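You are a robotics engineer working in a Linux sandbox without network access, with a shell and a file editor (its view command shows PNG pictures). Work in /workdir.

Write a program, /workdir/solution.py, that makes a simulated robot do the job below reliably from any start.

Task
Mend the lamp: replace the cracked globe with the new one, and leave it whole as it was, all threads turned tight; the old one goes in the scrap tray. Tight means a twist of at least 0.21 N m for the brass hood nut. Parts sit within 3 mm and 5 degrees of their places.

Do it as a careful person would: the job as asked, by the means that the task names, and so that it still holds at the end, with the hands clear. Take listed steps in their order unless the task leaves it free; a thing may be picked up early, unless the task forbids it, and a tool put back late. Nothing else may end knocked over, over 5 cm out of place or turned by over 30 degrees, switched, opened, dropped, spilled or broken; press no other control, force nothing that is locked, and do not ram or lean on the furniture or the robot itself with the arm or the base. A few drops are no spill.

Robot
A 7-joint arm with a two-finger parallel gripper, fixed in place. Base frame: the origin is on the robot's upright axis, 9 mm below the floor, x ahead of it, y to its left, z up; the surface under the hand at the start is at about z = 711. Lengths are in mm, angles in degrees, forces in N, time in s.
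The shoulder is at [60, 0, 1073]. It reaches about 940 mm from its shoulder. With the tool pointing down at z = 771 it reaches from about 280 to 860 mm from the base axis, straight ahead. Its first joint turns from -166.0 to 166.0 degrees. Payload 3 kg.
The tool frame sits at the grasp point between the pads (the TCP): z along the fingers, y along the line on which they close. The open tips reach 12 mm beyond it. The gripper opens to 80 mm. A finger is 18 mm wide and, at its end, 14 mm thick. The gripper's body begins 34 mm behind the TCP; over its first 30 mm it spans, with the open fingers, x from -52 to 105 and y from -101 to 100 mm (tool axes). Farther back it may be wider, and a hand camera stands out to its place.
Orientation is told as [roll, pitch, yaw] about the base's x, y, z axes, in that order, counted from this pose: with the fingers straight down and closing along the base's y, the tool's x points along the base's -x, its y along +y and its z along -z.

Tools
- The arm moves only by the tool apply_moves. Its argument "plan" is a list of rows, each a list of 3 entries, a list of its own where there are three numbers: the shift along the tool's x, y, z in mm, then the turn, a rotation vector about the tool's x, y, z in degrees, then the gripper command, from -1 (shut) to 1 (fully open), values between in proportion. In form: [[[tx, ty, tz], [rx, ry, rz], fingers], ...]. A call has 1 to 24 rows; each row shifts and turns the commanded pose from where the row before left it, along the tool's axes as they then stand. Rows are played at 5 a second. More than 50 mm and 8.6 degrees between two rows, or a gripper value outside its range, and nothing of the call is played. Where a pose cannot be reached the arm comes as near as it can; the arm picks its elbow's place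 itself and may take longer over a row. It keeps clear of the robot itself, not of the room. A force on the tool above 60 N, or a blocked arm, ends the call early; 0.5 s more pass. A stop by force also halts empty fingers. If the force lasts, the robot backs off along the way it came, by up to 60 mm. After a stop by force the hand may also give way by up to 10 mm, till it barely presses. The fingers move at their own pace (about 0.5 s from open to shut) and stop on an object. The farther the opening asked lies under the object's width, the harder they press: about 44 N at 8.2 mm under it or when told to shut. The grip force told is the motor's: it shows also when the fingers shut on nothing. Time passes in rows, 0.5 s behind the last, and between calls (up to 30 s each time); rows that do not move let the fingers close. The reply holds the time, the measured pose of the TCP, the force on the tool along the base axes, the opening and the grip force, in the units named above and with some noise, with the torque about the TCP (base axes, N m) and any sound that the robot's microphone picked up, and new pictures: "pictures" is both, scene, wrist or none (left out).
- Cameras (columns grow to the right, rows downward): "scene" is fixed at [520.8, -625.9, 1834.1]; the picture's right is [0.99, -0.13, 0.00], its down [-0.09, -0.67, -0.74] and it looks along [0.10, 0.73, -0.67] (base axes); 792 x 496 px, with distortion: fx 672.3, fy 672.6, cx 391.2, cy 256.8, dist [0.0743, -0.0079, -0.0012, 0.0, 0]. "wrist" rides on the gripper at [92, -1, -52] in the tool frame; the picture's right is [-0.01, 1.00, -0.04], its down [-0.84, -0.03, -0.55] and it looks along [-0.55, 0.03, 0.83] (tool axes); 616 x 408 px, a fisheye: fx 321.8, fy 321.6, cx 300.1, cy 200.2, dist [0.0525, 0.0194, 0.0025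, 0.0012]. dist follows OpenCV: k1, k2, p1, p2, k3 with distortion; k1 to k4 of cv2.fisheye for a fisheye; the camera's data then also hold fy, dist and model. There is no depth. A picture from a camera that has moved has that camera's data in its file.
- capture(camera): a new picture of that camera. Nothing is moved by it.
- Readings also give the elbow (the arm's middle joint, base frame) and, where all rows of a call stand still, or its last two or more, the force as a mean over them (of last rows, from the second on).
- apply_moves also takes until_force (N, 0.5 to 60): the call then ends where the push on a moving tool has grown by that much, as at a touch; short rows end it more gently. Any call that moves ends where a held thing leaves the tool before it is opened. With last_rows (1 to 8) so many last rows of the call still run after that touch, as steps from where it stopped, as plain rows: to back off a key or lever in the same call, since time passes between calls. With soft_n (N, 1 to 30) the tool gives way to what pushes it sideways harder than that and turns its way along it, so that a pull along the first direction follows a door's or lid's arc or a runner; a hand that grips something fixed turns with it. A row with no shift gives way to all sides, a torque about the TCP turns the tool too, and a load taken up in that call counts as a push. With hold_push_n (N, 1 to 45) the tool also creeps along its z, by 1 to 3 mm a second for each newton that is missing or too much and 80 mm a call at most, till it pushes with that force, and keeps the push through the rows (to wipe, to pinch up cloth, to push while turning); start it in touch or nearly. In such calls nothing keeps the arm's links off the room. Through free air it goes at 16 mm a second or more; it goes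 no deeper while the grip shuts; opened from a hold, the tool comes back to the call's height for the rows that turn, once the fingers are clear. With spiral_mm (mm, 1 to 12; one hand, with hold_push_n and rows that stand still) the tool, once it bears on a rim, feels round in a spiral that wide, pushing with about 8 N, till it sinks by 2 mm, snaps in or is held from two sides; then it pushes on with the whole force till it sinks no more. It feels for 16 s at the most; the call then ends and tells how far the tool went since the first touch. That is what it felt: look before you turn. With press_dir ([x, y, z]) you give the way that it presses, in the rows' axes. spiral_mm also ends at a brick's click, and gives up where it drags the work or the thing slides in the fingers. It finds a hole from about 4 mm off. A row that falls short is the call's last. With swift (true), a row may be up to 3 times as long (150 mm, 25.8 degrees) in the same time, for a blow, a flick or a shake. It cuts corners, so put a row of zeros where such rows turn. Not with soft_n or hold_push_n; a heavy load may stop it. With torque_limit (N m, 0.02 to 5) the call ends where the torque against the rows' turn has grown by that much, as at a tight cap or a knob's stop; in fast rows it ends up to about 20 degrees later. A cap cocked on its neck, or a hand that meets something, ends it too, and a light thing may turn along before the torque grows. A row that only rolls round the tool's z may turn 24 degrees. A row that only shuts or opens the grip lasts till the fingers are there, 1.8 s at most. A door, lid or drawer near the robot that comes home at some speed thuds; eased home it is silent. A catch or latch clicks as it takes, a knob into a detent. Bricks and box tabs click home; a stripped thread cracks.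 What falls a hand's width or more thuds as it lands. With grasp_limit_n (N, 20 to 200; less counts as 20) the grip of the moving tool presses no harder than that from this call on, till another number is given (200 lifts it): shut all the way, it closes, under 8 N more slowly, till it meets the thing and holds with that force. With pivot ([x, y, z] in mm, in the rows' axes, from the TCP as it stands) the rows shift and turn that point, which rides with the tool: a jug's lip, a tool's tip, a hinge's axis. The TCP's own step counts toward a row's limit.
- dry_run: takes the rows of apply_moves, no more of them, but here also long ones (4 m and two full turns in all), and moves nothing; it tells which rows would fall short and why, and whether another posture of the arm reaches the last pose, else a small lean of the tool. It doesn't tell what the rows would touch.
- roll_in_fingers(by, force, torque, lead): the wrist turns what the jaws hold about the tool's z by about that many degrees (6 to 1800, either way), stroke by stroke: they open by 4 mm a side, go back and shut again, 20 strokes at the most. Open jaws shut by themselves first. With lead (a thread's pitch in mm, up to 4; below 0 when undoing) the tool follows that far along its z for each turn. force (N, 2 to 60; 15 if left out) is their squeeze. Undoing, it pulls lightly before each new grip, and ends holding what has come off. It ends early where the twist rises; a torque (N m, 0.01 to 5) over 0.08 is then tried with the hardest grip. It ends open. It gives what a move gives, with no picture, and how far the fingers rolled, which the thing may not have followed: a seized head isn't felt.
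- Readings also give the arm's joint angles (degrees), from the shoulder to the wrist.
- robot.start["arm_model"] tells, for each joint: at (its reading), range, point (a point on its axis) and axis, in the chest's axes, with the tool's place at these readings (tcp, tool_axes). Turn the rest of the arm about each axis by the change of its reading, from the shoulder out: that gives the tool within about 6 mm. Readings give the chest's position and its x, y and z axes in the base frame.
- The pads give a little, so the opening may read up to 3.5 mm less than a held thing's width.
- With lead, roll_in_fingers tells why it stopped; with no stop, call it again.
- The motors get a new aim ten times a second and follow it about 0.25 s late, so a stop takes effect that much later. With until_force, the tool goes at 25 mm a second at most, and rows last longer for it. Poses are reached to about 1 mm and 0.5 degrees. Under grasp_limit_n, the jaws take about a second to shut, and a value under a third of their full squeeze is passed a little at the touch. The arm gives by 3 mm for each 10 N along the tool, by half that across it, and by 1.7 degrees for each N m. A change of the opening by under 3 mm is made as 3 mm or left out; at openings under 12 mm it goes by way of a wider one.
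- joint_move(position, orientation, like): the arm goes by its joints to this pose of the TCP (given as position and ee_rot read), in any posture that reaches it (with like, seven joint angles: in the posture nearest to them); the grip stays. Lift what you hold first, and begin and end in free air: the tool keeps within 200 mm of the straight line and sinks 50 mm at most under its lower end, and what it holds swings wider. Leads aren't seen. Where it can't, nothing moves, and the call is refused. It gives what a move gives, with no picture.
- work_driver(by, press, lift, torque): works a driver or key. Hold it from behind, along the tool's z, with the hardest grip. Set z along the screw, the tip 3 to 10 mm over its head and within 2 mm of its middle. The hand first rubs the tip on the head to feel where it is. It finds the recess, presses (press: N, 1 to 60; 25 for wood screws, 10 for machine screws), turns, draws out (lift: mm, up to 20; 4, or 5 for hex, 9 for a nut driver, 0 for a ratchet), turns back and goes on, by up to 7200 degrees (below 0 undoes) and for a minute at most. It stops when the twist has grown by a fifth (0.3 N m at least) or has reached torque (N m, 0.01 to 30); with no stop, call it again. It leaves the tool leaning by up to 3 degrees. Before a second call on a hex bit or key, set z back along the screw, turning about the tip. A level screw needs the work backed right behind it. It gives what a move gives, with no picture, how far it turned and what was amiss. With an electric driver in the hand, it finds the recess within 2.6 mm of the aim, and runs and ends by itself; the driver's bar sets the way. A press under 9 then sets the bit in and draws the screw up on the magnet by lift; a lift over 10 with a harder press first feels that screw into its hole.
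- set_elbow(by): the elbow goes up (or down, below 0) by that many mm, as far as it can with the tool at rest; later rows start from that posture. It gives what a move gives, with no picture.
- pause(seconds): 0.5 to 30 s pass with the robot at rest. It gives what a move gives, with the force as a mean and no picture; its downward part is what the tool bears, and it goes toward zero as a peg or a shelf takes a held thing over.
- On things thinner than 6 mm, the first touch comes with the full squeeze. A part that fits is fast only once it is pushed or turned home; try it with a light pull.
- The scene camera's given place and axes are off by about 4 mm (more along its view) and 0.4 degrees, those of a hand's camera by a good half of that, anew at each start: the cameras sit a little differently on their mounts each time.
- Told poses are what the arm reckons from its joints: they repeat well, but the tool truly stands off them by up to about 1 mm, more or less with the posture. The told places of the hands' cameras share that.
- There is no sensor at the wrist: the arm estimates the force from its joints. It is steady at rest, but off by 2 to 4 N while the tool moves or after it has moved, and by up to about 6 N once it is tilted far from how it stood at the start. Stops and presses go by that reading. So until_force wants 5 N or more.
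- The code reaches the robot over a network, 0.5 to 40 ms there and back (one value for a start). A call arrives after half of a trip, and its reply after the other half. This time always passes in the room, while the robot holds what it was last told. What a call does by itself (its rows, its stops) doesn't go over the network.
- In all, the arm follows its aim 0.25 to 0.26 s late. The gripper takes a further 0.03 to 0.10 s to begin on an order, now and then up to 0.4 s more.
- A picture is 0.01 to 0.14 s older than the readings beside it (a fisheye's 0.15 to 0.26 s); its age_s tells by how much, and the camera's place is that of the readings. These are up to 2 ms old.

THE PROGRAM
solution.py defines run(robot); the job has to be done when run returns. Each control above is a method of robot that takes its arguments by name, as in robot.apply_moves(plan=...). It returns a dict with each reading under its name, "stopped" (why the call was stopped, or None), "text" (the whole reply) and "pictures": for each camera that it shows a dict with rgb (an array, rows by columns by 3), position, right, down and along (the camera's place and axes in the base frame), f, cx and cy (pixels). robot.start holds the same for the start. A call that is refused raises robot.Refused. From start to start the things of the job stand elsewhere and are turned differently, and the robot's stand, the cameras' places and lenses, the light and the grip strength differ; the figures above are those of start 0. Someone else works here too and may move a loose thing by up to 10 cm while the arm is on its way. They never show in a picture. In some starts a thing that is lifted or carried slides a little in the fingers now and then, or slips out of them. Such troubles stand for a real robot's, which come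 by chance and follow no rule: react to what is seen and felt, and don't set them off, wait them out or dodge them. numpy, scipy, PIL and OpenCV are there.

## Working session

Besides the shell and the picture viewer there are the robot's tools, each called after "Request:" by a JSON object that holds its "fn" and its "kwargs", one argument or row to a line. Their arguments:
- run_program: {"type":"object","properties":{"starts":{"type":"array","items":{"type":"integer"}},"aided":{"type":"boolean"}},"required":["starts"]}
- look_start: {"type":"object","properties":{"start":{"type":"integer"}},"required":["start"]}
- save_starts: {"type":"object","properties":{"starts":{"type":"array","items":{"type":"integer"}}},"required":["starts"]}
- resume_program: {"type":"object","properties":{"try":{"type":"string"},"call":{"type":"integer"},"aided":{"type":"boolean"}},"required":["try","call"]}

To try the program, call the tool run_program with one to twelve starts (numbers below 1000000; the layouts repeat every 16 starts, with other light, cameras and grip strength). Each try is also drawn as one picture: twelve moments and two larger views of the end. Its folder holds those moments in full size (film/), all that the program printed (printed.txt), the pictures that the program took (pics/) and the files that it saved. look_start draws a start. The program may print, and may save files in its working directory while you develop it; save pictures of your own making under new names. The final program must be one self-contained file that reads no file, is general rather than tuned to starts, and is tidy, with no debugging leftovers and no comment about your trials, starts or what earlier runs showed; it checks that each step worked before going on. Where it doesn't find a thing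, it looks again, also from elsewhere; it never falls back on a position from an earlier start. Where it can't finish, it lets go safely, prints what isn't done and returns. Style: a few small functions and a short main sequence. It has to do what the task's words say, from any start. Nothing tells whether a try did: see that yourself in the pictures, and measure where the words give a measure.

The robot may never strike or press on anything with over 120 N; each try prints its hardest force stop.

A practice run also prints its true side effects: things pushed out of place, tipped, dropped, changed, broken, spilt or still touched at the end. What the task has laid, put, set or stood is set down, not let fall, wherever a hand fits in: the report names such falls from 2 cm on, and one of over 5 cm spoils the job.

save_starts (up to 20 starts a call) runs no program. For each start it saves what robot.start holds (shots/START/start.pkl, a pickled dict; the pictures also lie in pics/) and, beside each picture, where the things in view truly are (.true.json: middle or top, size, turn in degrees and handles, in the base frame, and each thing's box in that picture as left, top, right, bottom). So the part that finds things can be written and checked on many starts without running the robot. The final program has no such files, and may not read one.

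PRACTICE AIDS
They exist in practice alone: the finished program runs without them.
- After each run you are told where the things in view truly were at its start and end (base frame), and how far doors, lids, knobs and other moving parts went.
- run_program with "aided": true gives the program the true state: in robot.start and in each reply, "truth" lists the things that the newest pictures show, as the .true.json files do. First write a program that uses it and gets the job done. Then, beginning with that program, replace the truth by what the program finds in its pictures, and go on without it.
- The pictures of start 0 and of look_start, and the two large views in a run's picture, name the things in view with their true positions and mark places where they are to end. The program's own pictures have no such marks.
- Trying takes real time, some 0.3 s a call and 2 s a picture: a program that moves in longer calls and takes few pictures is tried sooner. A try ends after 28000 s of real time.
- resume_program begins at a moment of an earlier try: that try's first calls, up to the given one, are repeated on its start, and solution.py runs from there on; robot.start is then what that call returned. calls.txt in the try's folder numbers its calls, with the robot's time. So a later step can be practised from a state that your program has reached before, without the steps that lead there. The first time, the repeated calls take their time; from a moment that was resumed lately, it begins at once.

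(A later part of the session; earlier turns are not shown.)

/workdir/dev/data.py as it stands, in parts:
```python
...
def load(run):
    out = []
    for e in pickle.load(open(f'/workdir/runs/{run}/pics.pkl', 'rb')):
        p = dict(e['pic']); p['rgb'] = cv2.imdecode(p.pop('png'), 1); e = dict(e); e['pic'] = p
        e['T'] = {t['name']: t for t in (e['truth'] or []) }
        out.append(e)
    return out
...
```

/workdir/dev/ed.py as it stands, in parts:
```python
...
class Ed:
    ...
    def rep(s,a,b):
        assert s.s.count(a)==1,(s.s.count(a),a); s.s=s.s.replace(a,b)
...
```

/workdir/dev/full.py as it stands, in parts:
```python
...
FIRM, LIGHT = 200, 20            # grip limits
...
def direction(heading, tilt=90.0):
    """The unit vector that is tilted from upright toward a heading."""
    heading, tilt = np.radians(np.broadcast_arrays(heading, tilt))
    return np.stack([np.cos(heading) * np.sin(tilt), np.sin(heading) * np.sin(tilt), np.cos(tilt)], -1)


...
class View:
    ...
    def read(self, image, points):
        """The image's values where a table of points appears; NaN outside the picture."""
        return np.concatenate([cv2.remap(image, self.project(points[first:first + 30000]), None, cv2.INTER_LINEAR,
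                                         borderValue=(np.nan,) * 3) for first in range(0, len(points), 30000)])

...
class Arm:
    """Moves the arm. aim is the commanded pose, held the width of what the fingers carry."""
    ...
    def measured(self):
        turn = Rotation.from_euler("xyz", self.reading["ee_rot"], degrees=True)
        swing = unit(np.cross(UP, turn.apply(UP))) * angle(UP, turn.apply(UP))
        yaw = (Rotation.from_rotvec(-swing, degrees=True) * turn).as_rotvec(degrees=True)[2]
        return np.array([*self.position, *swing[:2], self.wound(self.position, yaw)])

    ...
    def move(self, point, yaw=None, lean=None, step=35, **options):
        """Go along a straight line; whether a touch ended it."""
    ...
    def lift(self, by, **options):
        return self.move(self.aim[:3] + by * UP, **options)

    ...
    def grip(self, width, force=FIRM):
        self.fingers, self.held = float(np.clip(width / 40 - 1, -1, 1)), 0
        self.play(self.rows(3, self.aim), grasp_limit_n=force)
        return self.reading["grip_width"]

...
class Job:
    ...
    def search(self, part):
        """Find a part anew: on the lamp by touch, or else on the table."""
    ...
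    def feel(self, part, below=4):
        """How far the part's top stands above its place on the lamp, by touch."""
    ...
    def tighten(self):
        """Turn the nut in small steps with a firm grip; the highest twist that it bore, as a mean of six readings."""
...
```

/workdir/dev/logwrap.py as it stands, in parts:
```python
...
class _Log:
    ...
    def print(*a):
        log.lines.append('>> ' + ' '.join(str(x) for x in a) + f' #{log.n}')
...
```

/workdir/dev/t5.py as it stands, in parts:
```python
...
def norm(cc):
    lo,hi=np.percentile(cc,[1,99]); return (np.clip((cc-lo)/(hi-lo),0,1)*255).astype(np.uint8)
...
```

```bash
cd /workdir/dev; cat logwrap.py; echo ------; cat sh.sh; echo -----; cat sum.py; echo ----; cat hi.sh; echo ----; cat cling.py; echo ---; cat tw.py; cat ed.py; ls ../runs | tail -30
```

```text
# ---- development only: logs every call, and keeps pictures with the truth ----
import pickle as _pickle, sys as _sys, time as _time, traceback as _tb
np.set_printoptions(precision=2, suppress=True, linewidth=400)
_STOPS = set()
class _Log:
    def __init__(s, robot):
        s._r = robot; s.start = robot.start; s.Refused = robot.Refused; s.pics = []; s.n = 0; s.last = {}; s.lines = []; s.T = {}; s.hook = None
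        s.lines.append('start' + s._keep(robot.start, 'start')); s.T0 = dict(s.T)
    def _keep(s, r, where):
        for c, p in (r.get('pictures') or {}).items():
            q = dict(p); q['png'] = cv2.imencode('.png', q.pop('rgb'))[1]
            s.pics.append(dict(pic=q, cam=c, n=s.n, where=where, truth=r.get('truth'), reading={k: r.get(k) for k in ('position', 'ee_rot', 'grip_width', 'grasp_force')}))
        out = ''
        for t in r.get('truth') or []:
            s.T[t['name']] = t
            k = t['name'] + ('' if 'centre' in t else ' top'); v = ([int(x) for x in t.get('centre', t.get('top'))], int(t['yaw']), t.get('tilt'))
            if s.last.get(k) != v: out += f' |{k} {v}'
            s.last[k] = v
        return out
    def __getattr__(s, name):
        def f(**kw):
            fr = _sys._getframe(1); st = []
            while fr and len(st) < 12 and fr.f_code.co_name != 'run':
                st.append(fr.f_code.co_name); fr = fr.f_back
            where = '>'.join([x for x in st[::-1] if x not in ('play', '<genexpr>', '<listcomp>', 'bring', 'move', 'find_lamp')][-3:])
            if s.hook: s.hook(s, name, kw, st)
            r = getattr(s._r, name)(**kw); s.n += 1
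            if 'position' in r: s.reading = r
            if r.get('stopped') or 'out of reach' in r['text']: _STOPS.add(''.join(c for c in str(r.get('stopped')) + ' // ' + str([l for l in r['text'].split('\n') if 'out of reach' in l]) if not c.isdigit()))
            tr = s._keep(r, where)
            skip = ('time', 'position', 'ee_rot', 'ft_force', 'wrist_torque', 'grip_width', 'grasp_force', 'joint', 'elbow', 'chest', 'mean force')
            extra = [l[:200].split('; the commanded')[0].replace('the force on the tool changed by as much as was asked', 'touch') for l in r['text'].split('\n') if not l.startswith(skip)]
            opts = {k: v for k, v in kw.items() if k != 'plan'}
            if name == 'capture': s.lines.append(f"#{s.n} {where} pic{len(s.pics) - 1}{tr}")
            elif name == 'dry_run': s.lines.append(f"#{s.n} dry {r['text'][:100]}")
            else: s.lines.append(f"#{s.n} {where} {opts or ''} t{r.get('time')} p{r.get('position')} {r.get('ee_rot')} F{r.get('ft_force')} Tz{(r.get('wrist_torque') or [0])[-1]} w{r.get('grip_width')}/{r.get('grasp_force')} {extra or ''}{tr} q{[int(q) for q in r.get('joint angles', [])]}")
            return r
        return f
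_run = run
_print = print
def run(robot):
    global print, DBG
    log = _Log(robot); t0 = _time.time(); log.hook = globals().get('_hook')
    def print(*a):
        log.lines.append('>> ' + ' '.join(str(x) for x in a) + f' #{log.n}')
    def DBG(*a):
        log.lines.append('   ' + ' '.join(str(round(float(x), 2) if isinstance(x, (float, np.floating)) else x) for x in a))
    try:
        _run(log)
    except Exception:
        print(_tb.format_exc()[-700:]); raise
    finally:
        open('log.txt', 'w').write('\n'.join(log.lines) + '\n')
        open('stops.txt', 'w').write('\n'.join(_STOPS) + '\n')
        _pickle.dump(log.pics, open('pics.pkl', 'wb'))
        _print([l[3:60] for l in log.lines if l.startswith('>>')][-1:], 'real', round(_time.time() - t0))
------
#!/bin/bash
# sh.sh run from to [w]: compact log
awk -v a=$2 -v b=$3 '/^#/{n=substr($1,2)+0} n>=a && n<=b' /workdir/runs/$1/log.txt | grep -v "seconds" | sed -E "s/^#([0-9]+) ([^ ]*>)?([a-z_<]+>+[a-z_]+) /\1 \3 /; s/<lambda>>//; s/\{.*\}//; s/ t[0-9.]+ p/ /; s/'stops so far: [0-9]+, the hardest at [0-9]+ N',? ?//; s/\[\]//; s/, /,/g; s/brass hood //; s/lamp hood/hood/; s/ Tz[-0-9.]*//; s/\/[0-9.]+ / /; s/stopped in//; s/the force on the tool passed its/force/; s/\(the readings are from after the stop\)//; s/  +/ /g" | if [ -z "$Q" ]; then sed -E 's/ q\[.*//'; else cat; fi | cut -c1-${4:-150}
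-----
"""sum.py RUNPREFIX: one line per run from the aided log"""
import sys,re,glob,ast,numpy as np
for f in sorted(glob.glob(f'/workdir/runs/{sys.argv[1]}_*/log.txt')):
    s=open(f).read(); first={}; last={}
    for k,v in re.findall(r'\|([a-z ]+) (\(\[.*?\))',s):
        v=ast.literal_eval(v); first.setdefault(k,v); last[k]=v
    d=lambda a,b:np.abs(np.subtract(last[a][0],first[b][0])).max()
    ok=max(d('new globe','cracked globe'),d('lamp hood','lamp hood'),d('brass hood nut','brass hood nut'))<=2
    msgs=[m.replace('Trying the ','').replace(' again','').replace('it slipped out of the fingers','slip') for m in re.findall(r'>> (.*)',s)]
    print(f.split('/')[3],'OK ' if ok else 'BAD',[m[:75] for m in msgs if 'mended' not in m][:14])
----
#!/bin/bash
for d in /workdir/runs/$1_*; do echo ${d##*start} $(grep -h '   high \|   feel ' $d/log.txt | awk '{k=$1 $2; v=sprintf("%.1f",$NF); if(k!=p) printf " %s:", substr($1,1,1) substr($2,1,3); printf " %s", v; p=k}') tw $(grep -h '   twists' $d/log.txt | awk '{print $3}') maxF $(python3 - $d <<'PY'
import re,sys,numpy as np
L=[l for l in open(sys.argv[1]+'/log.txt') if ' F[' in l]
F=np.array([re.search(r' F\[(.*?)\]',l).group(1).split(',') for l in L],float); n=np.linalg.norm(F,axis=1); print(round(n.max()), *L[n.argmax()].split()[:2])
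PY
); done
----
import re,glob,sys,ast,numpy as np
for f in sorted(glob.glob(f'/workdir/runs/{sys.argv[1]}_*/log.txt')):
    L=[l for l in open(f) if ' w' in l and ' F[' in l]; ev=[]; last={}
    W=lambda l:[float(x) for x in re.search(r' w([0-9.]+)/([0-9.]+)',l).groups()]
    try: op=[W(l)[0] for l in L if 'regrip_nut>grip' in l]; Fm=max(W(l)[1] for l in L)
    except Exception: continue
    for i,l in enumerate(L):
        T={k:ast.literal_eval(v) for k,v in re.findall(r'\|([a-z ]+) (\(\[.*?\))',l)}
        F=np.array(re.search(r' F\[(.*?)\]',l)[1].split(','),float)
        if 'regrip_nut>grip' in l and (W(l)[0]<max(op)-0.65 or np.hypot(*F[:2])>8): ev.append(f"{l.split()[0]}{'u' if 'unscrew' in l else 's'}{W(l)[0]-max(op):.1f}/{np.hypot(*F[:2]):.0f}N")
        if 'let_go>lift' in l:
            for k in T:
                if k in last and T[k][0][2]>last[k][0][2]+10: ev.append(f'{l.split()[0]} CLING {k}')
        last.update(T)
    if ev: print(f.split('/')[3], Fm, *ev[:7], len(ev), *[e for e in ev[7:] if 'CL' in e])
---
import sys,re,glob,numpy as np
np.set_printoptions(precision=2,linewidth=250,suppress=True)
for f in sorted(glob.glob(f'/workdir/runs/{sys.argv[1]}/log.txt')):
    Ls=open(f).read().split('\n'); I=[i for i,l in enumerate(Ls) if l.startswith('   twists')]
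    if not I: continue
    yaw=None; R=[]
    for l in Ls[:I[-1]]:
        m=re.search(r'nut \(\[.*?\], (-?\d+)',l); yaw=int(m[1]) if m else yaw
        if 'tighten>regrip' in l: R=[]
        if 'tighten>twist' in l: m=re.search(r'Tz(\S+) w(\S+)/(\S+)',l); R.append([*map(float,m.groups()),yaw])
    R=np.array(R); print(f.split('/')[3],'F',R[-1,2],'turned',(R[11,3]-R[-1,3]+20)%360-20,'T',' '.join(f'{100*x:.0f}' for x in R[:12,0]),'|',' '.join(f'{100*x:.0f}' for x in R[12:,0]))
    if len(sys.argv)>2: print('  yaw',' '.join(f'{x:.0f}' for x in R[11:,3]),'\n  w',' '.join(f'{x:.1f}' for x in R[12:,1]))
import re
P='/workdir/dev/full.py'
class Ed:
    def __enter__(s): s.s=open(P).read(); return s
    def __exit__(s,t,*a):
        if t is None: open(P,'w').write(s.s)
    def rep(s,a,b):
        assert s.s.count(a)==1,(s.s.count(a),a); s.s=s.s.replace(a,b)
    def fn(s,name,new):
        m=re.search(r'^( *)def '+name+r'\(',s.s,re.M); ind=len(m[1]); a=m.start()
        e=re.search(r'\n+(?= {0,%d}\S)'%ind,s.s[m.end():]); b=m.end()+e.start() if e else len(s.s.rstrip('\n'))
        s.s=s.s[:a]+new.strip('\n')+s.s[b:]
026_start150
026_start151
026_start152
026_start153
026_start154
026_start155
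026_start156
026_start157
026_start158
027_start149
027_start150
027_start159
027_start160
027_start161
027_start162
027_start163
027_start164
028_start150
029_start165
029_start166
029_start167
029_start168
029_start169
029_start170
029_start171
029_start172
029_start173
029_start174
029_start175
029_start179
```

```bash
cd /workdir/dev; grep -n "unscrew" ../runs/029_start168/log.txt | head -90 | sed -E 's/\{.*\}//; s/ q\[.*//; s/<lambda>>//' | cut -c1-210; python3 tw.py '029_*'
```

```text
67:#49 unscrew>regrip_nut>grip  t71.3 p[382.9, 375.3, 878.3] [-0.1, 0.1, 48.9] F[0.8, 0.1, -0.5] Tz0.03 w41.6/0.1 
68:#50 take>unscrew>regrip_nut  t72.0 p[384.0, 376.2, 878.1] [-0.1, 0.1, 48.9] F[0.6, 0.2, -1.2] Tz0.03 w41.6/0.1 
69:#51 take>unscrew>regrip_nut  t73.4 p[383.9, 376.2, 878.2] [-0.1, 0.0, -11.2] F[0.7, 0.4, 0.9] Tz-0.02 w41.6/0.1 
70:#52 take>unscrew>grip  t74.7 p[384.0, 375.7, 878.2] [-0.1, 0.0, -10.9] F[0.1, -2.1, 0.9] Tz0.01 w23.7/57.0 
71:#53 take>unscrew>comes_free  t75.8 p[384.0, 375.7, 878.2] [-0.1, 0.0, -10.9] F[2.0, -2.4, -9.2] Tz0.0 w23.7/56.8 
72:#54 take>unscrew>comes_free  t76.5 p[384.0, 375.7, 878.2] [-0.1, 0.0, -10.8] F[-0.1, -5.1, 0.6] Tz0.0 w23.7/57.7 
73:#55 unscrew>regrip_nut>grip  t78.7 p[384.0, 375.7, 878.2] [-0.1, 0.0, -10.8] F[-0.2, 0.0, -0.2] Tz-0.12 w41.6/0.0 
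74:#56 take>unscrew>regrip_nut  t79.4 p[384.0, 375.7, 878.2] [-0.1, 0.0, -10.8] F[-0.1, 0.0, 0.0] Tz-0.13 w41.6/0.0 
75:#57 take>unscrew>regrip_nut  t80.1 p[384.0, 375.7, 878.2] [-0.1, 0.0, -10.8] F[-0.1, 0.0, 0.1] Tz-0.12 w41.6/0.1 
76:#58 take>unscrew>grip  t81.4 p[384.0, 375.7, 878.2] [-0.1, 0.0, -10.8] F[-0.1, 0.0, 0.2] Tz-0.12 w23.7/56.8 
77:#59 take>unscrew  t84.2 p[382.1, 375.8, 878.7] [0.0, -0.1, -170.3] F[-6.6, -0.8, 5.6] Tz-0.24 w23.7/57.1  |brass hood nut ([384, 376, 871], 156, 0)
78:#60 take>unscrew>comes_free  t85.3 p[382.1, 375.8, 878.7] [0.0, -0.1, -170.3] F[-2.5, 3.3, -7.6] Tz-0.22 w23.7/56.9 
79:#61 take>unscrew>comes_free  t86.0 p[382.1, 375.8, 878.7] [0.0, -0.1, -170.3] F[-6.2, -0.6, 5.6] Tz-0.24 w23.7/57.1 
80:#62 unscrew>regrip_nut>grip  t88.2 p[382.1, 375.8, 878.7] [0.0, -0.1, -170.1] F[-0.1, 0.7, 0.0] Tz-0.16 w41.6/0.1  |brass hood nut ([384, 376, 871], 157, 0)
81:#63 take>unscrew>regrip_nut  t88.9 p[383.7, 375.7, 878.9] [0.0, -0.1, -170.9] F[-0.2, -1.0, 0.1] Tz-0.12 w41.6/0.1 
82:#64 take>unscrew>regrip_nut  t91.6 p[384.2, 375.9, 879.0] [0.1, 0.0, -11.3] F[-0.2, 0.0, 0.4] Tz0.06 w41.6/0.0 
83:#65 take>unscrew>grip  t92.9 p[383.8, 375.7, 878.9] [0.0, 0.0, -11.1] F[-0.6, -1.8, 0.2] Tz-0.07 w23.5/56.8  |brass hood nut ([384, 376, 871], 156, 0)
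84:#66 take>unscrew  t95.6 p[382.1, 375.8, 879.4] [0.2, -0.1, -170.6] F[-6.2, -3.0, 4.4] Tz-0.08 w23.5/57.0  |brass hood nut ([384, 376, 872], -3, 0)
85:#67 take>unscrew>comes_free  t96.8 p[382.1, 375.8, 879.4] [0.1, -0.1, -170.6] F[-2.7, 1.4, -10.2] Tz-0.1 w23.5/57.1 
86:#68 take>unscrew>comes_free  t97.5 p[382.1, 375.8, 879.4] [0.1, -0.1, -170.6] F[-5.4, -1.9, 3.2] Tz-0.09 w23.5/57.0 
87:#69 unscrew>regrip_nut>grip  t99.2 p[382.1, 375.8, 879.4] [0.0, -0.1, -170.5] F[1.7, 0.4, 0.3] Tz-0.17 w41.4/0.1 
88:#70 take>unscrew>regrip_nut  t99.9 p[384.0, 375.9, 879.2] [0.0, -0.1, -171.0] F[0.1, 0.4, 0.6] Tz-0.11 w41.4/0.0 
89:#71 take>unscrew>regrip_nut  t102.7 p[384.3, 376.5, 879.3] [0.1, -0.1, -11.0] F[2.2, -0.5, 0.9] Tz0.06 w41.4/0.1 
90:#72 take>unscrew>grip  t104.0 p[383.9, 375.8, 879.5] [0.1, -0.1, -11.1] F[1.3, -3.1, 0.9] Tz-0.06 w23.7/57.3  |brass hood nut ([384, 376, 872], -2, 0)
91:#73 take>unscrew  t106.7 p[382.1, 375.9, 880.0] [0.1, -0.2, -170.4] F[-5.8, -1.5, 2.7] Tz-0.1 w23.7/56.6  |brass hood nut ([384, 376, 872], -162, 0)
92:#74 take>unscrew>comes_free  t107.8 p[382.1, 375.9, 880.0] [0.2, -0.2, -170.5] F[-3.1, -0.4, -10.6] Tz-0.13 w23.7/57.3 
93:#75 take>unscrew>comes_free  t108.5 p[382.1, 375.9, 880.0] [0.2, -0.2, -170.5] F[-5.9, -1.4, 1.6] Tz-0.07 w23.7/56.4 
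94:#76 unscrew>regrip_nut>grip  t110.3 p[382.1, 375.9, 880.0] [0.2, -0.2, -170.3] F[1.0, -0.9, -1.1] Tz-0.04 w41.6/0.0  |brass hood nut ([384, 376, 872], -161, 0)
95:#77 take>unscrew>regrip_nut  t111.0 p[383.9, 375.8, 880.1] [0.2, -0.2, -170.8] F[-0.3, -0.5, -0.7] Tz0.04 w41.6/0.1 
96:#78 take>unscrew>regrip_nut  t113.7 p[383.9, 376.3, 880.4] [0.1, 0.0, -11.4] F[2.0, 0.2, -0.6] Tz-0.11 w41.6/0.0 
97:#79 take>unscrew>grip  t115.0 p[383.9, 375.8, 880.5] [0.1, 0.0, -10.9] F[-0.6, -2.5, -0.8] Tz-0.12 w23.7/56.6 
98:#80 take>unscrew  t117.8 p[381.9, 375.9, 880.9] [0.1, -0.1, -170.6] F[-5.9, 0.0, 4.2] Tz-0.11 w23.7/57.0  |brass hood nut ([384, 376, 873], 39, 0)
99:#81 take>unscrew>comes_free  t118.9 p[381.9, 375.9, 880.9] [0.2, -0.2, -170.7] F[-3.9, -0.4, -7.9] Tz-0.13 w23.7/57.1 
100:#82 take>unscrew>comes_free  t119.6 p[381.9, 375.9, 880.9] [0.2, -0.2, -170.7] F[-6.1, -2.5, 4.8] Tz-0.13 w23.7/57.3 
101:#83 unscrew>regrip_nut>grip  t121.8 p[381.9, 375.9, 880.8] [0.1, -0.2, -170.5] F[1.2, 0.8, 0.8] Tz-0.15 w41.6/0.2 
102:#84 take>unscrew>regrip_nut  t122.5 p[384.1, 376.1, 881.1] [0.1, -0.2, -171.0] F[1.3, -0.4, 1.4] Tz-0.24 w41.6/0.1 
103:#85 take>unscrew>regrip_nut  t125.2 p[383.9, 376.2, 880.8] [-0.1, -0.1, -11.4] F[-1.0, 0.2, -0.1] Tz0.23 w41.6/0.1 
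104:#86 take>unscrew>grip  t126.5 p[383.8, 375.9, 880.8] [-0.1, -0.1, -10.9] F[-0.7, -1.2, 1.2] Tz0.22 w23.9/57.0 
105:#87 take>unscrew  t129.2 p[382.3, 376.1, 881.3] [0.0, -0.1, -170.4] F[-4.1, -1.1, 3.2] Tz-0.07 w23.9/56.8  |brass hood nut ([384, 376, 873], -120, 0)
106:#88 take>unscrew>comes_free  t130.4 p[382.3, 376.0, 881.3] [0.0, -0.1, -170.5] F[-0.6, 3.4, -11.6] Tz-0.07 w23.9/56.4 
107:#89 take>unscrew>comes_free  t131.1 p[382.3, 376.1, 881.3] [0.0, -0.1, -170.5] F[-4.1, -0.1, 2.2] Tz-0.07 w23.9/57.1 
108:#90 unscrew>regrip_nut>grip  t132.8 p[382.3, 376.0, 881.3] [0.0, -0.1, -170.3] F[1.8, 1.1, -1.5] Tz-0.06 w40.9/0.1 
109:#91 take>unscrew>regrip_nut  t133.5 p[384.1, 375.7, 881.2] [0.0, -0.1, -170.8] F[0.1, 0.5, -0.6] Tz0.03 w40.9/0.2 
110:#92 take>unscrew>regrip_nut  t136.4 p[383.7, 376.3, 881.0] [0.1, -0.1, -10.9] F[0.9, 1.2, -0.7] Tz0.19 w40.9/0.1 
111:#93 take>unscrew>grip  t137.7 p[383.8, 376.0, 881.1] [0.1, -0.1, -10.8] F[1.4, -0.5, -0.5] Tz0.23 w23.2/56.9 
112:#94 take>unscrew  t140.4 p[382.4, 375.9, 881.7] [0.1, -0.1, -170.4] F[-4.2, -1.4, 3.5] Tz0.09 w23.0/57.3  |brass hood nut ([384, 376, 874], 80, 0)
113:#95 take>unscrew>comes_free  t141.6 p[382.4, 375.9, 881.7] [0.2, -0.1, -170.4] F[-0.1, 3.1, -11.6] Tz0.09 w23.0/57.3 
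114:#96 take>unscrew>comes_free  t142.3 p[382.4, 375.9, 881.7] [0.2, -0.1, -170.4] F[-3.2, -0.1, 0.7] Tz0.08 w23.0/57.1 
115:#97 unscrew>regrip_nut>grip  t144.0 p[382.4, 375.9, 881.7] [0.2, -0.1, -170.3] F[1.3, 0.6, -1.9] Tz-0.13 w41.2/0.0 
116:#98 take>unscrew>regrip_nut  t144.8 p[384.4, 375.8, 881.5] [0.2, -0.1, -170.8] F[2.3, 0.6, -1.3] Tz0.02 w41.2/0.1 
117:#99 take>unscrew>regrip_nut  t147.5 p[384.1, 376.3, 882.2] [0.0, 0.1, -11.0] F[0.8, 0.4, 0.7] Tz0.03 w41.2/0.0 
118:#100 take>unscrew>grip  t148.8 p[384.0, 375.9, 882.1] [0.0, 0.0, -11.0] F[-0.3, -1.0, 0.8] Tz-0.04 w23.9/57.2 
119:#101 take>unscrew  t151.5 p[382.0, 375.8, 882.7] [0.1, -0.1, -170.6] F[-4.7, -0.5, 2.4] Tz-0.1 w23.9/57.0  |brass hood nut ([384, 376, 875], -80, 0)
120:#102 take>unscrew>comes_free  t152.8 p[382.0, 375.8, 882.8] [0.1, -0.1, -170.5] F[-1.0, 2.9, -12.1] Tz-0.1 w23.9/57.1 
121:#103 take>unscrew>comes_free  t153.6 p[382.0, 375.8, 882.7] [0.0, -0.1, -170.6] F[-5.2, -3.2, 3.0] Tz-0.06 w23.9/57.4 
122:#104 unscrew>regrip_nut>grip  t155.3 p[382.0, 375.8, 882.7] [0.0, -0.1, -170.4] F[1.5, 0.4, -1.4] Tz-0.06 w40.9/0.1  |brass hood nut ([384, 376, 875], -79, 0)
123:#105 take>unscrew>regrip_nut  t156.0 p[384.4, 376.4, 882.7] [0.0, -0.1, -170.9] F[0.4, -0.3, -0.7] Tz-0.02 w40.9/0.2 
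124:#106 take>unscrew>regrip_nut  t158.7 p[384.4, 376.4, 882.6] [0.2, -0.1, -11.1] F[0.3, -0.5, 0.6] Tz0.07 w40.9/0.1 
125:#107 take>unscrew>grip  t160.1 p[384.4, 375.9, 882.6] [0.7, 0.0, -11.0] F[-1.7, -3.9, 1.5] Tz0.05 w23.0/57.0  |brass hood nut ([384, 376, 875], -80, 0)
126:#108 take>unscrew  t162.8 p[382.0, 375.8, 883.2] [0.9, 0.0, -170.7] F[-3.2, -0.2, 2.4] Tz-0.03 w23.0/57.1  |brass hood nut ([384, 376, 875], 121, 0)
127:#109 take>unscrew>comes_free  t164.1 p[382.0, 375.8, 883.1] [0.5, -0.1, -170.8] F[-3.0, 1.0, -11.1] Tz0.09 w23.0/57.2 
128:#110 take>unscrew>comes_free  t164.8 p[382.0, 375.8, 883.1] [0.5, -0.1, -170.5] F[-6.6, -3.0, 3.6] Tz0.05 w23.0/56.9 
129:#111 unscrew>regrip_nut>grip  t167.0 p[380.5, 383.8, 883.2] [0.2, 0.1, -170.0] F[-1.3, 21.1, -3.8] Tz0.05 w39.1/0.2 
130:#112 take>unscrew>regrip_nut  t167.7 p[380.5, 383.8, 883.3] [-0.2, 0.1, -170.4] F[-8.0, 19.7, -1.4] Tz-0.01 w39.1/0.0 
131:#113 take>unscrew>regrip_nut  t170.4 p[382.6, 368.1, 882.6] [-0.3, 0.0, -11.1] F[-6.3, -23.6, 6.3] Tz0.05 w38.6/0.1  |brass hood nut ([384, 376, 875], -80, 0)
132:#114 take>unscrew>grip  t171.7 p[384.4, 375.7, 882.5] [0.5, 0.0, -11.0] F[1.9, -1.7, -0.1] Tz0.13 w23.0/57.2 
133:#115 take>unscrew  t174.4 p[382.0, 375.9, 883.4] [0.6, -0.1, -170.4] F[-2.2, -0.3, 1.6] Tz0.08 w23.0/56.4  |brass hood nut ([384, 376, 875], 121, 0)
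134:#116 take>unscrew>comes_free  t175.6 p[382.0, 375.9, 883.4] [0.6, -0.3, -170.7] F[-2.4, 0.8, -11.4] Tz0.04 w23.0/57.2 
135:#117 take>unscrew>comes_free  t176.3 p[382.0, 375.9, 883.4] [0.6, -0.3, -170.7] F[-5.5, -3.0, 0.9] Tz-0.02 w23.0/57.0 
136:#118 unscrew>regrip_nut>grip  t178.0 p[380.5, 383.7, 883.0] [0.2, 0.0, -170.2] F[-1.2, 21.2, -5.0] Tz0.02 w39.1/0.1 
137:#119 take>unscrew>regrip_nut  t178.7 p[380.5, 383.8, 883.1] [-0.1, 0.1, -170.2] F[-7.4, 19.4, -3.1] Tz-0.1 w39.1/0.0 
138:#120 take>unscrew>regrip_nut  t181.5 p[382.5, 367.8, 882.6] [-0.3, 0.1, -11.2] F[-8.1, -22.7, 2.5] Tz0.1 w38.6/0.0  |brass hood nut ([384, 376, 875], -80, 0)
139:#121 take>unscrew>grip  t182.8 p[384.3, 375.7, 882.5] [0.4, 0.1, -10.7] F[1.3, -1.3, -1.4] Tz0.1 w23.0/56.6  |brass hood nut ([384, 376, 875], -79, 0)
140:#122 take>unscrew  t185.5 p[382.0, 375.8, 883.2] [0.5, -0.2, -170.4] F[-4.7, -0.1, 0.5] Tz0.17 w23.0/56.4  |brass hood nut ([384, 376, 875], 121, 0)
141:#123 take>unscrew>comes_free  t186.6 p[382.0, 375.8, 883.2] [0.5, -0.2, -170.6] F[-2.5, 0.4, -11.7] Tz0.14 w23.0/57.1 
142:#124 take>unscrew>comes_free  t187.3 p[382.0, 375.8, 883.2] [0.5, -0.2, -170.6] F[-5.7, -2.8, 0.4] Tz0.08 w22.8/56.9 
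143:#125 unscrew>regrip_nut>grip  t189.1 p[380.4, 383.8, 883.1] [0.2, 0.0, -170.0] F[-0.9, 21.7, -5.5] Tz-0.06 w39.1/0.1 
144:#126 take>unscrew>regrip_nut  t189.8 p[380.4, 383.9, 883.2] [-0.1, 0.0, -170.3] F[-7.5, 19.0, -5.1] Tz-0.14 w39.1/0.0 
145:#127 take>unscrew>regrip_nut  t192.5 p[382.6, 368.0, 882.6] [-0.3, 0.0, -11.2] F[-6.0, -22.1, 3.4] Tz-0.08 w38.6/0.1  |brass hood nut ([384, 376, 875], -80, 0)
146:#128 take>unscrew>grip  t193.8 p[384.0, 375.6, 882.4] [0.4, 0.0, -10.6] F[3.3, -1.6, -1.2] Tz-0.11 w23.0/56.9  |brass hood nut ([384, 376, 875], -79, 0)
147:#129 take>unscrew  t196.6 p[381.7, 375.9, 883.0] [0.5, -0.1, -170.4] F[-5.2, 0.3, -0.7] Tz0.01 w23.0/57.1  |brass hood nut ([384, 376, 875], 121, 0)
148:#130 take>unscrew>comes_free  t197.7 p[381.7, 375.9, 883.0] [0.5, -0.2, -170.4] F[-3.9, 2.1, -8.9] Tz-0.02 w22.8/57.1 
149:#131 take>unscrew>comes_free  t198.4 p[381.7, 375.9, 883.0] [0.5, -0.2, -170.5] F[-6.2, -2.3, 0.2] Tz0.03 w22.8/57.2 
150:#132 unscrew>regrip_nut>grip  t200.1 p[380.3, 383.6, 883.1] [0.2, 0.0, -169.9] F[0.3, 20.6, -5.9] Tz0.11 w39.1/0.0 
151:#133 take>unscrew>regrip_nut  t200.8 p[380.3, 383.7, 883.3] [-0.2, 0.1, -170.3] F[-5.9, 18.5, -6.9] Tz-0.04 w39.1/0.1 
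152:#134 take>unscrew>regrip_nut  t203.6 p[382.6, 368.0, 882.6] [-0.1, 0.1, -11.1] F[-6.5, -21.9, 0.0] Tz0.02 w38.6/0.1  |brass hood nut ([384, 376, 875], -80, 0)
153:#135 take>unscrew>grip  t204.9 p[384.2, 375.8, 882.6] [0.4, -0.1, -10.9] F[-0.4, -3.1, -0.9] Tz0.03 w23.0/57.5 
154:#136 take>unscrew  t207.6 p[381.9, 375.8, 883.1] [0.4, -0.2, -170.5] F[-5.5, 0.5, -1.1] Tz-0.07 w22.8/57.1  |brass hood nut ([384, 376, 875], 121, 0)
155:#137 take>unscrew>comes_free  t208.5 p[381.9, 375.9, 883.1] [0.5, -0.2, -170.5] F[-2.2, -0.6, -9.7] Tz0.01 w22.8/56.5 
156:#138 take>unscrew>comes_free  t209.2 p[381.9, 375.9, 883.1] [0.5, -0.2, -170.5] F[-5.0, -3.3, 0.0] Tz0.03 w22.8/56.8 
029_start165 F 42.2 turned 1.0 T -10 -12 -12 -11 -18 -12 -14 -19 -15 -14 -13 -12 | 31 66 44 55 62
029_start166 F 36.1 turned 7.0 T -11 -3 -3 -2 -10 5 -1 -4 -8 -20 -8 -4 | 10 25 35 55 48 40 54
029_start167 F 52.2 turned 2.0 T -15 3 17 11 4 1 5 10 8 8 -4 -11 | 76 68 72 56
029_start169 F 60.5 turned 10.0 T 6 8 2 3 10 8 5 4 3 8 3 11 | 47 41 84 104
029_start170 F 64.2 turned 9.0 T 19 15 20 20 15 6 4 6 0 -1 0 0 | 95 80 79 57
029_start171 F 58.4 turned 7.0 T -4 -24 -26 -38 -41 -37 -34 -37 -7 -14 -11 -13 | 9 33 9 25 34 33
029_start172 F 63.7 turned 7.0 T -6 -12 -4 -5 -13 -6 -11 -10 5 -5 -5 -9 | 34 23 22 10 22 52 40 37 61
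029_start173 F 44.9 turned 5.0 T -12 -1 2 12 18 -3 12 4 31 13 13 6 | 26 21 29 31 29 44 48 58 64 73
029_start174 F 45.0 turned 4.0 T -2 6 7 15 2 6 -3 -6 1 5 2 3 | 57 62 79 64 76
029_start175 F 52.3 turned 8.0 T 6 0 15 12 11 1 -14 0 -5 5 11 5 | 42 37 35 31 33 28 35 18 12 12 19 43 50 66 66 71
029_start179 F 37.4 turned 7.0 T -6 -14 -3 -1 0 3 14 0 4 8 -1 -4 | 28 41 25 12 38 25 24 14 -6 3 27 34 38 35 38 36 31 23 25 29 28 15 8 16 23 6 11 15 28 36 25 42 30 23 33 27 19 17 13 15
```

```bash
cd /workdir/dev; cat > pen.py <<'EOF'
import re,glob,sys,numpy as np,pickle
R=[]
for f in sorted(glob.glob(f'/workdir/runs/{sys.argv[1]}_*/log.txt')):
    L=[l for l in open(f) if ' F[' in l]
    W=lambda l:[float(x) for x in re.search(r' w([0-9.]+)/([0-9.]+)',l).groups()]
    try:
        P=pickle.load(open(f.replace('log.txt','pics.pkl'),'rb')); T={}
        for p in P:
            for t in p['truth'] or []: T.setdefault(t['name'],t)
        nw=T['brass hood nut']['size'][0]; gw=T['cracked globe']['size'][0]
    except Exception as e: continue
    u=np.array([W(l) for l in L if 'unscrew' in l and W(l)[1]>10]); s=np.array([W(l) for l in L if 'screw_on' in l and 15<W(l)[1]<25])
    g=np.array([W(l) for l in L if W(l)[0]>42 and W(l)[1]>10]); h=np.array([W(l) for l in L if 29<W(l)[0]<40 and W(l)[1]>10])
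    if len(u)==0 or len(g)==0 or len(h)==0: continue
    R.append((u[:,1].max(),f.split('/')[3],nw,nw-np.median(u[:,0]),nw-u[:,0].min(),nw-np.median(s[:,0]) if len(s) else np.nan,gw-np.median(g[:,0]),gw-np.percentile(g[:,0],5),np.median(g[:,1])))
for r in sorted(R): print('F %.0f %s nut %.1f pen %.1f max %.1f light %.1f | globe %.1f %.1f at %.0f'%r)
EOF
python3 pen.py '02[359]'
```

```text
F 34 023_start137 nut 27.0 pen 1.1 max 1.6 light 0.9 | globe 1.2 1.2 at 33
F 36 025_start141 nut 28.0 pen 0.8 max 1.2 light -0.1 | globe 1.5 1.5 at 35
F 36 029_start166 nut 25.0 pen 1.2 max 1.8 light 0.9 | globe 1.3 1.3 at 36
F 37 025_start129 nut 26.0 pen 1.9 max 2.5 light 1.1 | globe 1.2 1.2 at 36
F 37 023_start129 nut 26.0 pen 1.6 max 2.5 light 1.2 | globe 0.9 1.2 at 36
F 37 029_start179 nut 26.0 pen 0.9 max 1.3 light 0.3 | globe 0.9 1.3 at 37
F 39 025_start146 nut 24.0 pen 1.6 max 2.0 light 1.0 | globe 1.5 1.5 at 38
F 45 029_start165 nut 29.0 pen 1.6 max 2.4 light 1.2 | globe 1.0 1.6 at 44
F 46 029_start174 nut 26.0 pen 1.4 max 2.1 light 1.1 | globe 0.7 0.8 at 45
F 47 029_start173 nut 28.0 pen 0.7 max 1.5 light 0.7 | globe 1.6 1.6 at 46
F 48 025_start143 nut 25.0 pen 2.0 max 2.3 light 1.2 | globe 0.8 1.5 at 48
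F 49 023_start132 nut 27.0 pen 1.7 max 2.0 light 1.0 | globe 1.4 1.4 at 48
F 52 023_start134 nut 25.0 pen 1.5 max 2.0 light nan | globe 1.0 1.2 at 51
F 52 025_start134 nut 25.0 pen 1.6 max 2.0 light 1.3 | globe 1.2 1.2 at 51
F 52 029_start175 nut 25.0 pen 1.8 max 2.2 light 1.4 | globe 0.7 1.1 at 52
F 56 023_start131 nut 26.0 pen 0.9 max 1.5 light 0.5 | globe 1.8 1.8 at 55
F 56 023_start128 nut 26.0 pen 1.3 max 2.0 light nan | globe 1.1 1.5 at 56
F 57 025_start128 nut 26.0 pen 1.4 max 2.2 light 0.9 | globe 1.5 1.5 at 56
F 58 029_start168 nut 25.0 pen 2.0 max 2.2 light nan | globe 1.5 1.5 at 56
F 58 025_start144 nut 26.0 pen 1.5 max 2.2 light 0.9 | globe 1.8 1.8 at 57
F 60 025_start145 nut 26.0 pen 2.0 max 2.7 light 1.2 | globe 1.1 1.5 at 60
F 61 029_start169 nut 27.0 pen 1.5 max 2.1 light 0.9 | globe 1.4 1.4 at 60
F 61 023_start136 nut 25.0 pen 1.5 max 2.0 light 0.9 | globe 1.0 1.0 at 60
F 62 023_start133 nut 29.0 pen 2.0 max 2.5 light 1.3 | globe 1.9 1.9 at 62
F 64 023_start130 nut 24.0 pen 1.6 max 2.2 light 1.1 | globe 1.4 1.6 at 63
F 64 029_start172 nut 27.0 pen 1.8 max 2.5 light 1.1 | globe 1.6 2.2 at 64
F 66 025_start142 nut 26.0 pen 1.7 max 2.4 light 1.1 | globe 0.6 0.8 at 65
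```

```bash
cd /workdir/dev; cat > stress.py <<'EOF'


def run(robot):
    arm = Arm(robot); rnd = np.random.default_rng(1)
    base = arm.aim.copy(); base[3:5] = 0
    arm.fingers = 41.6 / 40 - 1
    for force in (30, 45, 100, 200):
        W = []
        for k in range(70):
            yaw = base[5] + rnd.uniform(0, 200)
            arm.move(base[:3] + rnd.uniform([-1, -1, -1.5], [1, 1, 1]), yaw)
            W.append(arm.grip(0, force))
            arm.grip(41.6)
            F = arm.reading["ft_force"]
            if np.hypot(*F[:2]) > 9:
                print("cling at", force, k, W[-1], F)
                break
        print(force, len(W), np.percentile(W, [0, 10, 50, 90, 100]), arm.reading["time"])
        if np.hypot(*F[:2]) > 9:
            break
EOF
cat full.py stress.py > ../solution.py; sed -n 104,110p ../runs/029_start168/calls.txt | cut -c1-150
```

```text
104 155.3 s apply_moves
105 156.0 s apply_moves
106 158.7 s apply_moves
107 160.1 s apply_moves
108 162.8 s apply_moves
109 164.1 s apply_moves
110 164.8 s apply_moves
```

Request:
{"fn": "resume_program", "kwargs": {
  "try": "029_start168",
  "call": 106
}}

```text
start 168: the program ran to its end; ended at 985 s after 453 calls; force stops 0; side effects: mend nut is still touched; picture: runs/030_start168/film.png
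truly, at the start (base frame, mm): new globe middle [476.0, 528.0, 683.0], turned -24.0 degrees; lamp hood middle [384.0, 376.0, 849.0], turned -44.0 degrees; brass hood nut middle [384.0, 376.0, 871.0], turned -44.0 degrees; cracked globe middle [384.0, 376.0, 806.0], turned -44.0 degrees; scrap tray top [302.0, 611.0, 651.0], turned -73.0 degrees
truly, at the end (base frame, mm): new globe middle [476.0, 528.0, 683.0], turned -24.0 degrees; lamp hood middle [384.0, 376.0, 849.0], turned -44.0 degrees; brass hood nut middle [384.0, 376.0, 875.0], turned -73.0 degrees; cracked globe middle [384.0, 376.0, 806.0], turned -44.0 degrees; scrap tray top [302.0, 611.0, 651.0], turned -73.0 degrees; scrap tray middle [302.0, 611.0, 664.0], turned -73.0 degrees; leaflet middle [753.0, 290.0, 782.0], turned -49.0 degrees
30 70 [23.5 23.5 23.9 24.4 24.4] 555.2
45 70 [23.2  23.2  23.7  23.93 24.2 ] 931.8
cling at 100 10 23.0 [12.4, -18.9, 0.2]
100 11 [23.  23.  23.2 23.7 23.9] 985.4
```

```bash
cd /workdir/dev; cat > stress2.py <<'EOF'


def run(robot):
    arm = Arm(robot)
    arm.fingers = 41.6 / 40 - 1
    c = np.array([384.0, 375.8, 882.5]); yaw = arm.aim[5]
    def st(tag): print(tag, arm.reading["position"], arm.reading["ft_force"], arm.reading["grip_width"], arm.reading["stopped"])
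    def test(tag):
        arm.grip(41.6); st(tag)
    arm.grip(0, 20); st("shut light"); arm.aim = arm.measured(); arm.aim[3:5] = 0
    test("reopen")
    arm.grip(28); st("28"); 
    for d in (2, -4, 2): arm.lift(d); st("z")
    test("after z")
    arm.grip(28)
    for d in (4, -8, 4): arm.move(arm.aim[:3] + d * direction(yaw)); st("x")
    test("after x")
    for d in (5, -10, 5): arm.move(arm.aim[:3] + d * direction(yaw)); st("x open")
    for d in (5, 5, -10): arm.lift(d); st("z open")
    arm.grip(55); st("55")
    arm.grip(70); st("70")
    arm.grip(80); st("80")
EOF
cat full.py stress2.py > ../solution.py
```

```text
(no output)
```

Request:
{"fn": "resume_program", "kwargs": {
  "try": "030_start168",
  "call": 559
}}

```text
start 168: the program ran to its end; ended at 1008 s after 21 calls; force stops 0; side effects: none; picture: runs/031_start168/film.png
truly, at the start (base frame, mm): new globe middle [476.0, 528.0, 683.0], turned -24.0 degrees; lamp hood middle [384.0, 376.0, 849.0], turned -44.0 degrees; brass hood nut middle [384.0, 376.0, 871.0], turned -44.0 degrees; cracked globe middle [384.0, 376.0, 806.0], turned -44.0 degrees; scrap tray top [302.0, 611.0, 651.0], turned -73.0 degrees
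truly, at the end (base frame, mm): new globe middle [476.0, 528.0, 683.0], turned -24.0 degrees; lamp hood middle [384.0, 376.0, 849.0], turned -44.0 degrees; brass hood nut middle [384.0, 376.0, 875.0], turned -73.0 degrees; cracked globe middle [384.0, 376.0, 806.0], turned -44.0 degrees; scrap tray top [302.0, 611.0, 651.0], turned -73.0 degrees; scrap tray middle [302.0, 611.0, 664.0], turned -73.0 degrees; leaflet middle [753.0, 290.0, 782.0], turned -49.0 degrees
shut light [387.2, 378.8, 882.7] [0.1, -1.0, -0.1] 23.2 None
reopen [392.0, 372.1, 882.5] [10.4, -18.6, 1.0] 39.3 None
28 [388.4, 376.9, 882.5] [5.6, -6.4, -0.3] 27.8 None
z [388.2, 377.2, 882.4] [13.5, -11.0, -4.4] 26.9 None
z [388.2, 377.2, 882.4] [9.2, -14.0, 2.9] 27.1 None
z [388.2, 377.2, 882.4] [9.8, -13.4, 1.0] 27.1 None
after z [392.1, 372.1, 882.3] [8.1, -11.9, 0.0] 40.0 None
x [388.3, 377.5, 882.5] [2.3, -18.4, 3.4] 26.7 None
x [388.3, 377.4, 882.5] [21.4, -1.4, -3.6] 26.9 None
x [388.3, 377.5, 882.5] [11.0, -12.1, 0.8] 26.7 None
after x [392.2, 371.7, 882.3] [10.3, -14.7, 1.0] 40.7 None
x open [391.9, 372.5, 882.7] [6.4, -35.6, 3.5] 39.1 None
x open [391.9, 372.3, 882.7] [31.4, -17.1, -2.2] 39.3 None
x open [391.8, 372.4, 882.7] [19.0, -27.1, 1.7] 39.3 None
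z open [383.4, 383.0, 888.1] [0.8, -0.4, 0.6] 42.1 None
z open [383.1, 382.7, 893.0] [0.3, 0.0, -0.4] 42.1 None
z open [383.6, 382.9, 882.8] [0.7, -0.5, 0.7] 42.1 None
55 [383.5, 381.8, 882.8] [0.4, -0.2, 1.8] 55.0 None
70 [383.5, 381.8, 882.8] [0.6, -0.2, 1.7] 69.9 None
80 [383.5, 381.8, 882.8] [0.4, -0.1, 1.9] 80.0 None
```

```bash
cd /workdir/dev; cp full.py full_v029.py; python3 - <<'EOF'
from ed import Ed
with Ed() as e:
    e.rep("FIRM, LIGHT = 200, 20            # grip limits\n", "LIGHT, USUAL, FIRM, HARDEST = 20, 33, 45, 200  # grips; the harder one is, the likelier a part clings to a pad\n")
    e.rep("def grip(self, width, force=FIRM):", "def grip(self, width, force=USUAL):")
    e.rep("""        self.arm.grip(self.nut.width + 16)
""", """        self.arm.grip(self.nut.width + 16)
        if norm(self.arm.reading["ft_force"][:2]) > 12:  # a pad clings to it
            self.arm.lift(15, step=3)
""")
    e.rep("""            self.arm.grip(0)
            if stroke:
""", """            self.arm.grip(0, loosening if stroke == 1 else USUAL)
            if stroke:
""")
    e.rep("""        \"\"\"Turn the nut off, trying before the first stroke and after each whether it is free; note the thread's length.\"\"\"
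""", """        \"\"\"Turn the nut off, trying at first and after each stroke whether it is free; note the thread's length.\"\"\"
        loosening = HARDEST if self.failed else FIRM
""")
    e.rep("def tighten(self):", "def tighten(self, force):")
    e.rep("Turn the nut in small steps with a firm grip; the highest", "Turn the nut home in small steps; the highest")
    e.rep("""        self.arm.grip(0)
        twists,""", """        self.arm.grip(0, force)
        twists,""")
    e.rep("        for _ in range(3):\n            for level in", "        for force in (FIRM, HARDEST, HARDEST):\n            for level in")
    e.rep("self.tighten(), self.feel(nut)", "self.tighten(force), self.feel(nut)")
    e.rep("Lower the held part over the rod, feeling round if it stays high. It may have slid a little in the fingers.", "Lower the held part over the rod, feeling round if it stays high. It may have slid in the fingers.")
EOF
awk 'length>120{print FILENAME": "FNR": "length}' full.py; cat full.py logwrap.py > ../solution.py; python3 -c "import ast;ast.parse(open('../solution.py').read())"
```

```text
full.py: 261: 125
full.py: 621: 122
```

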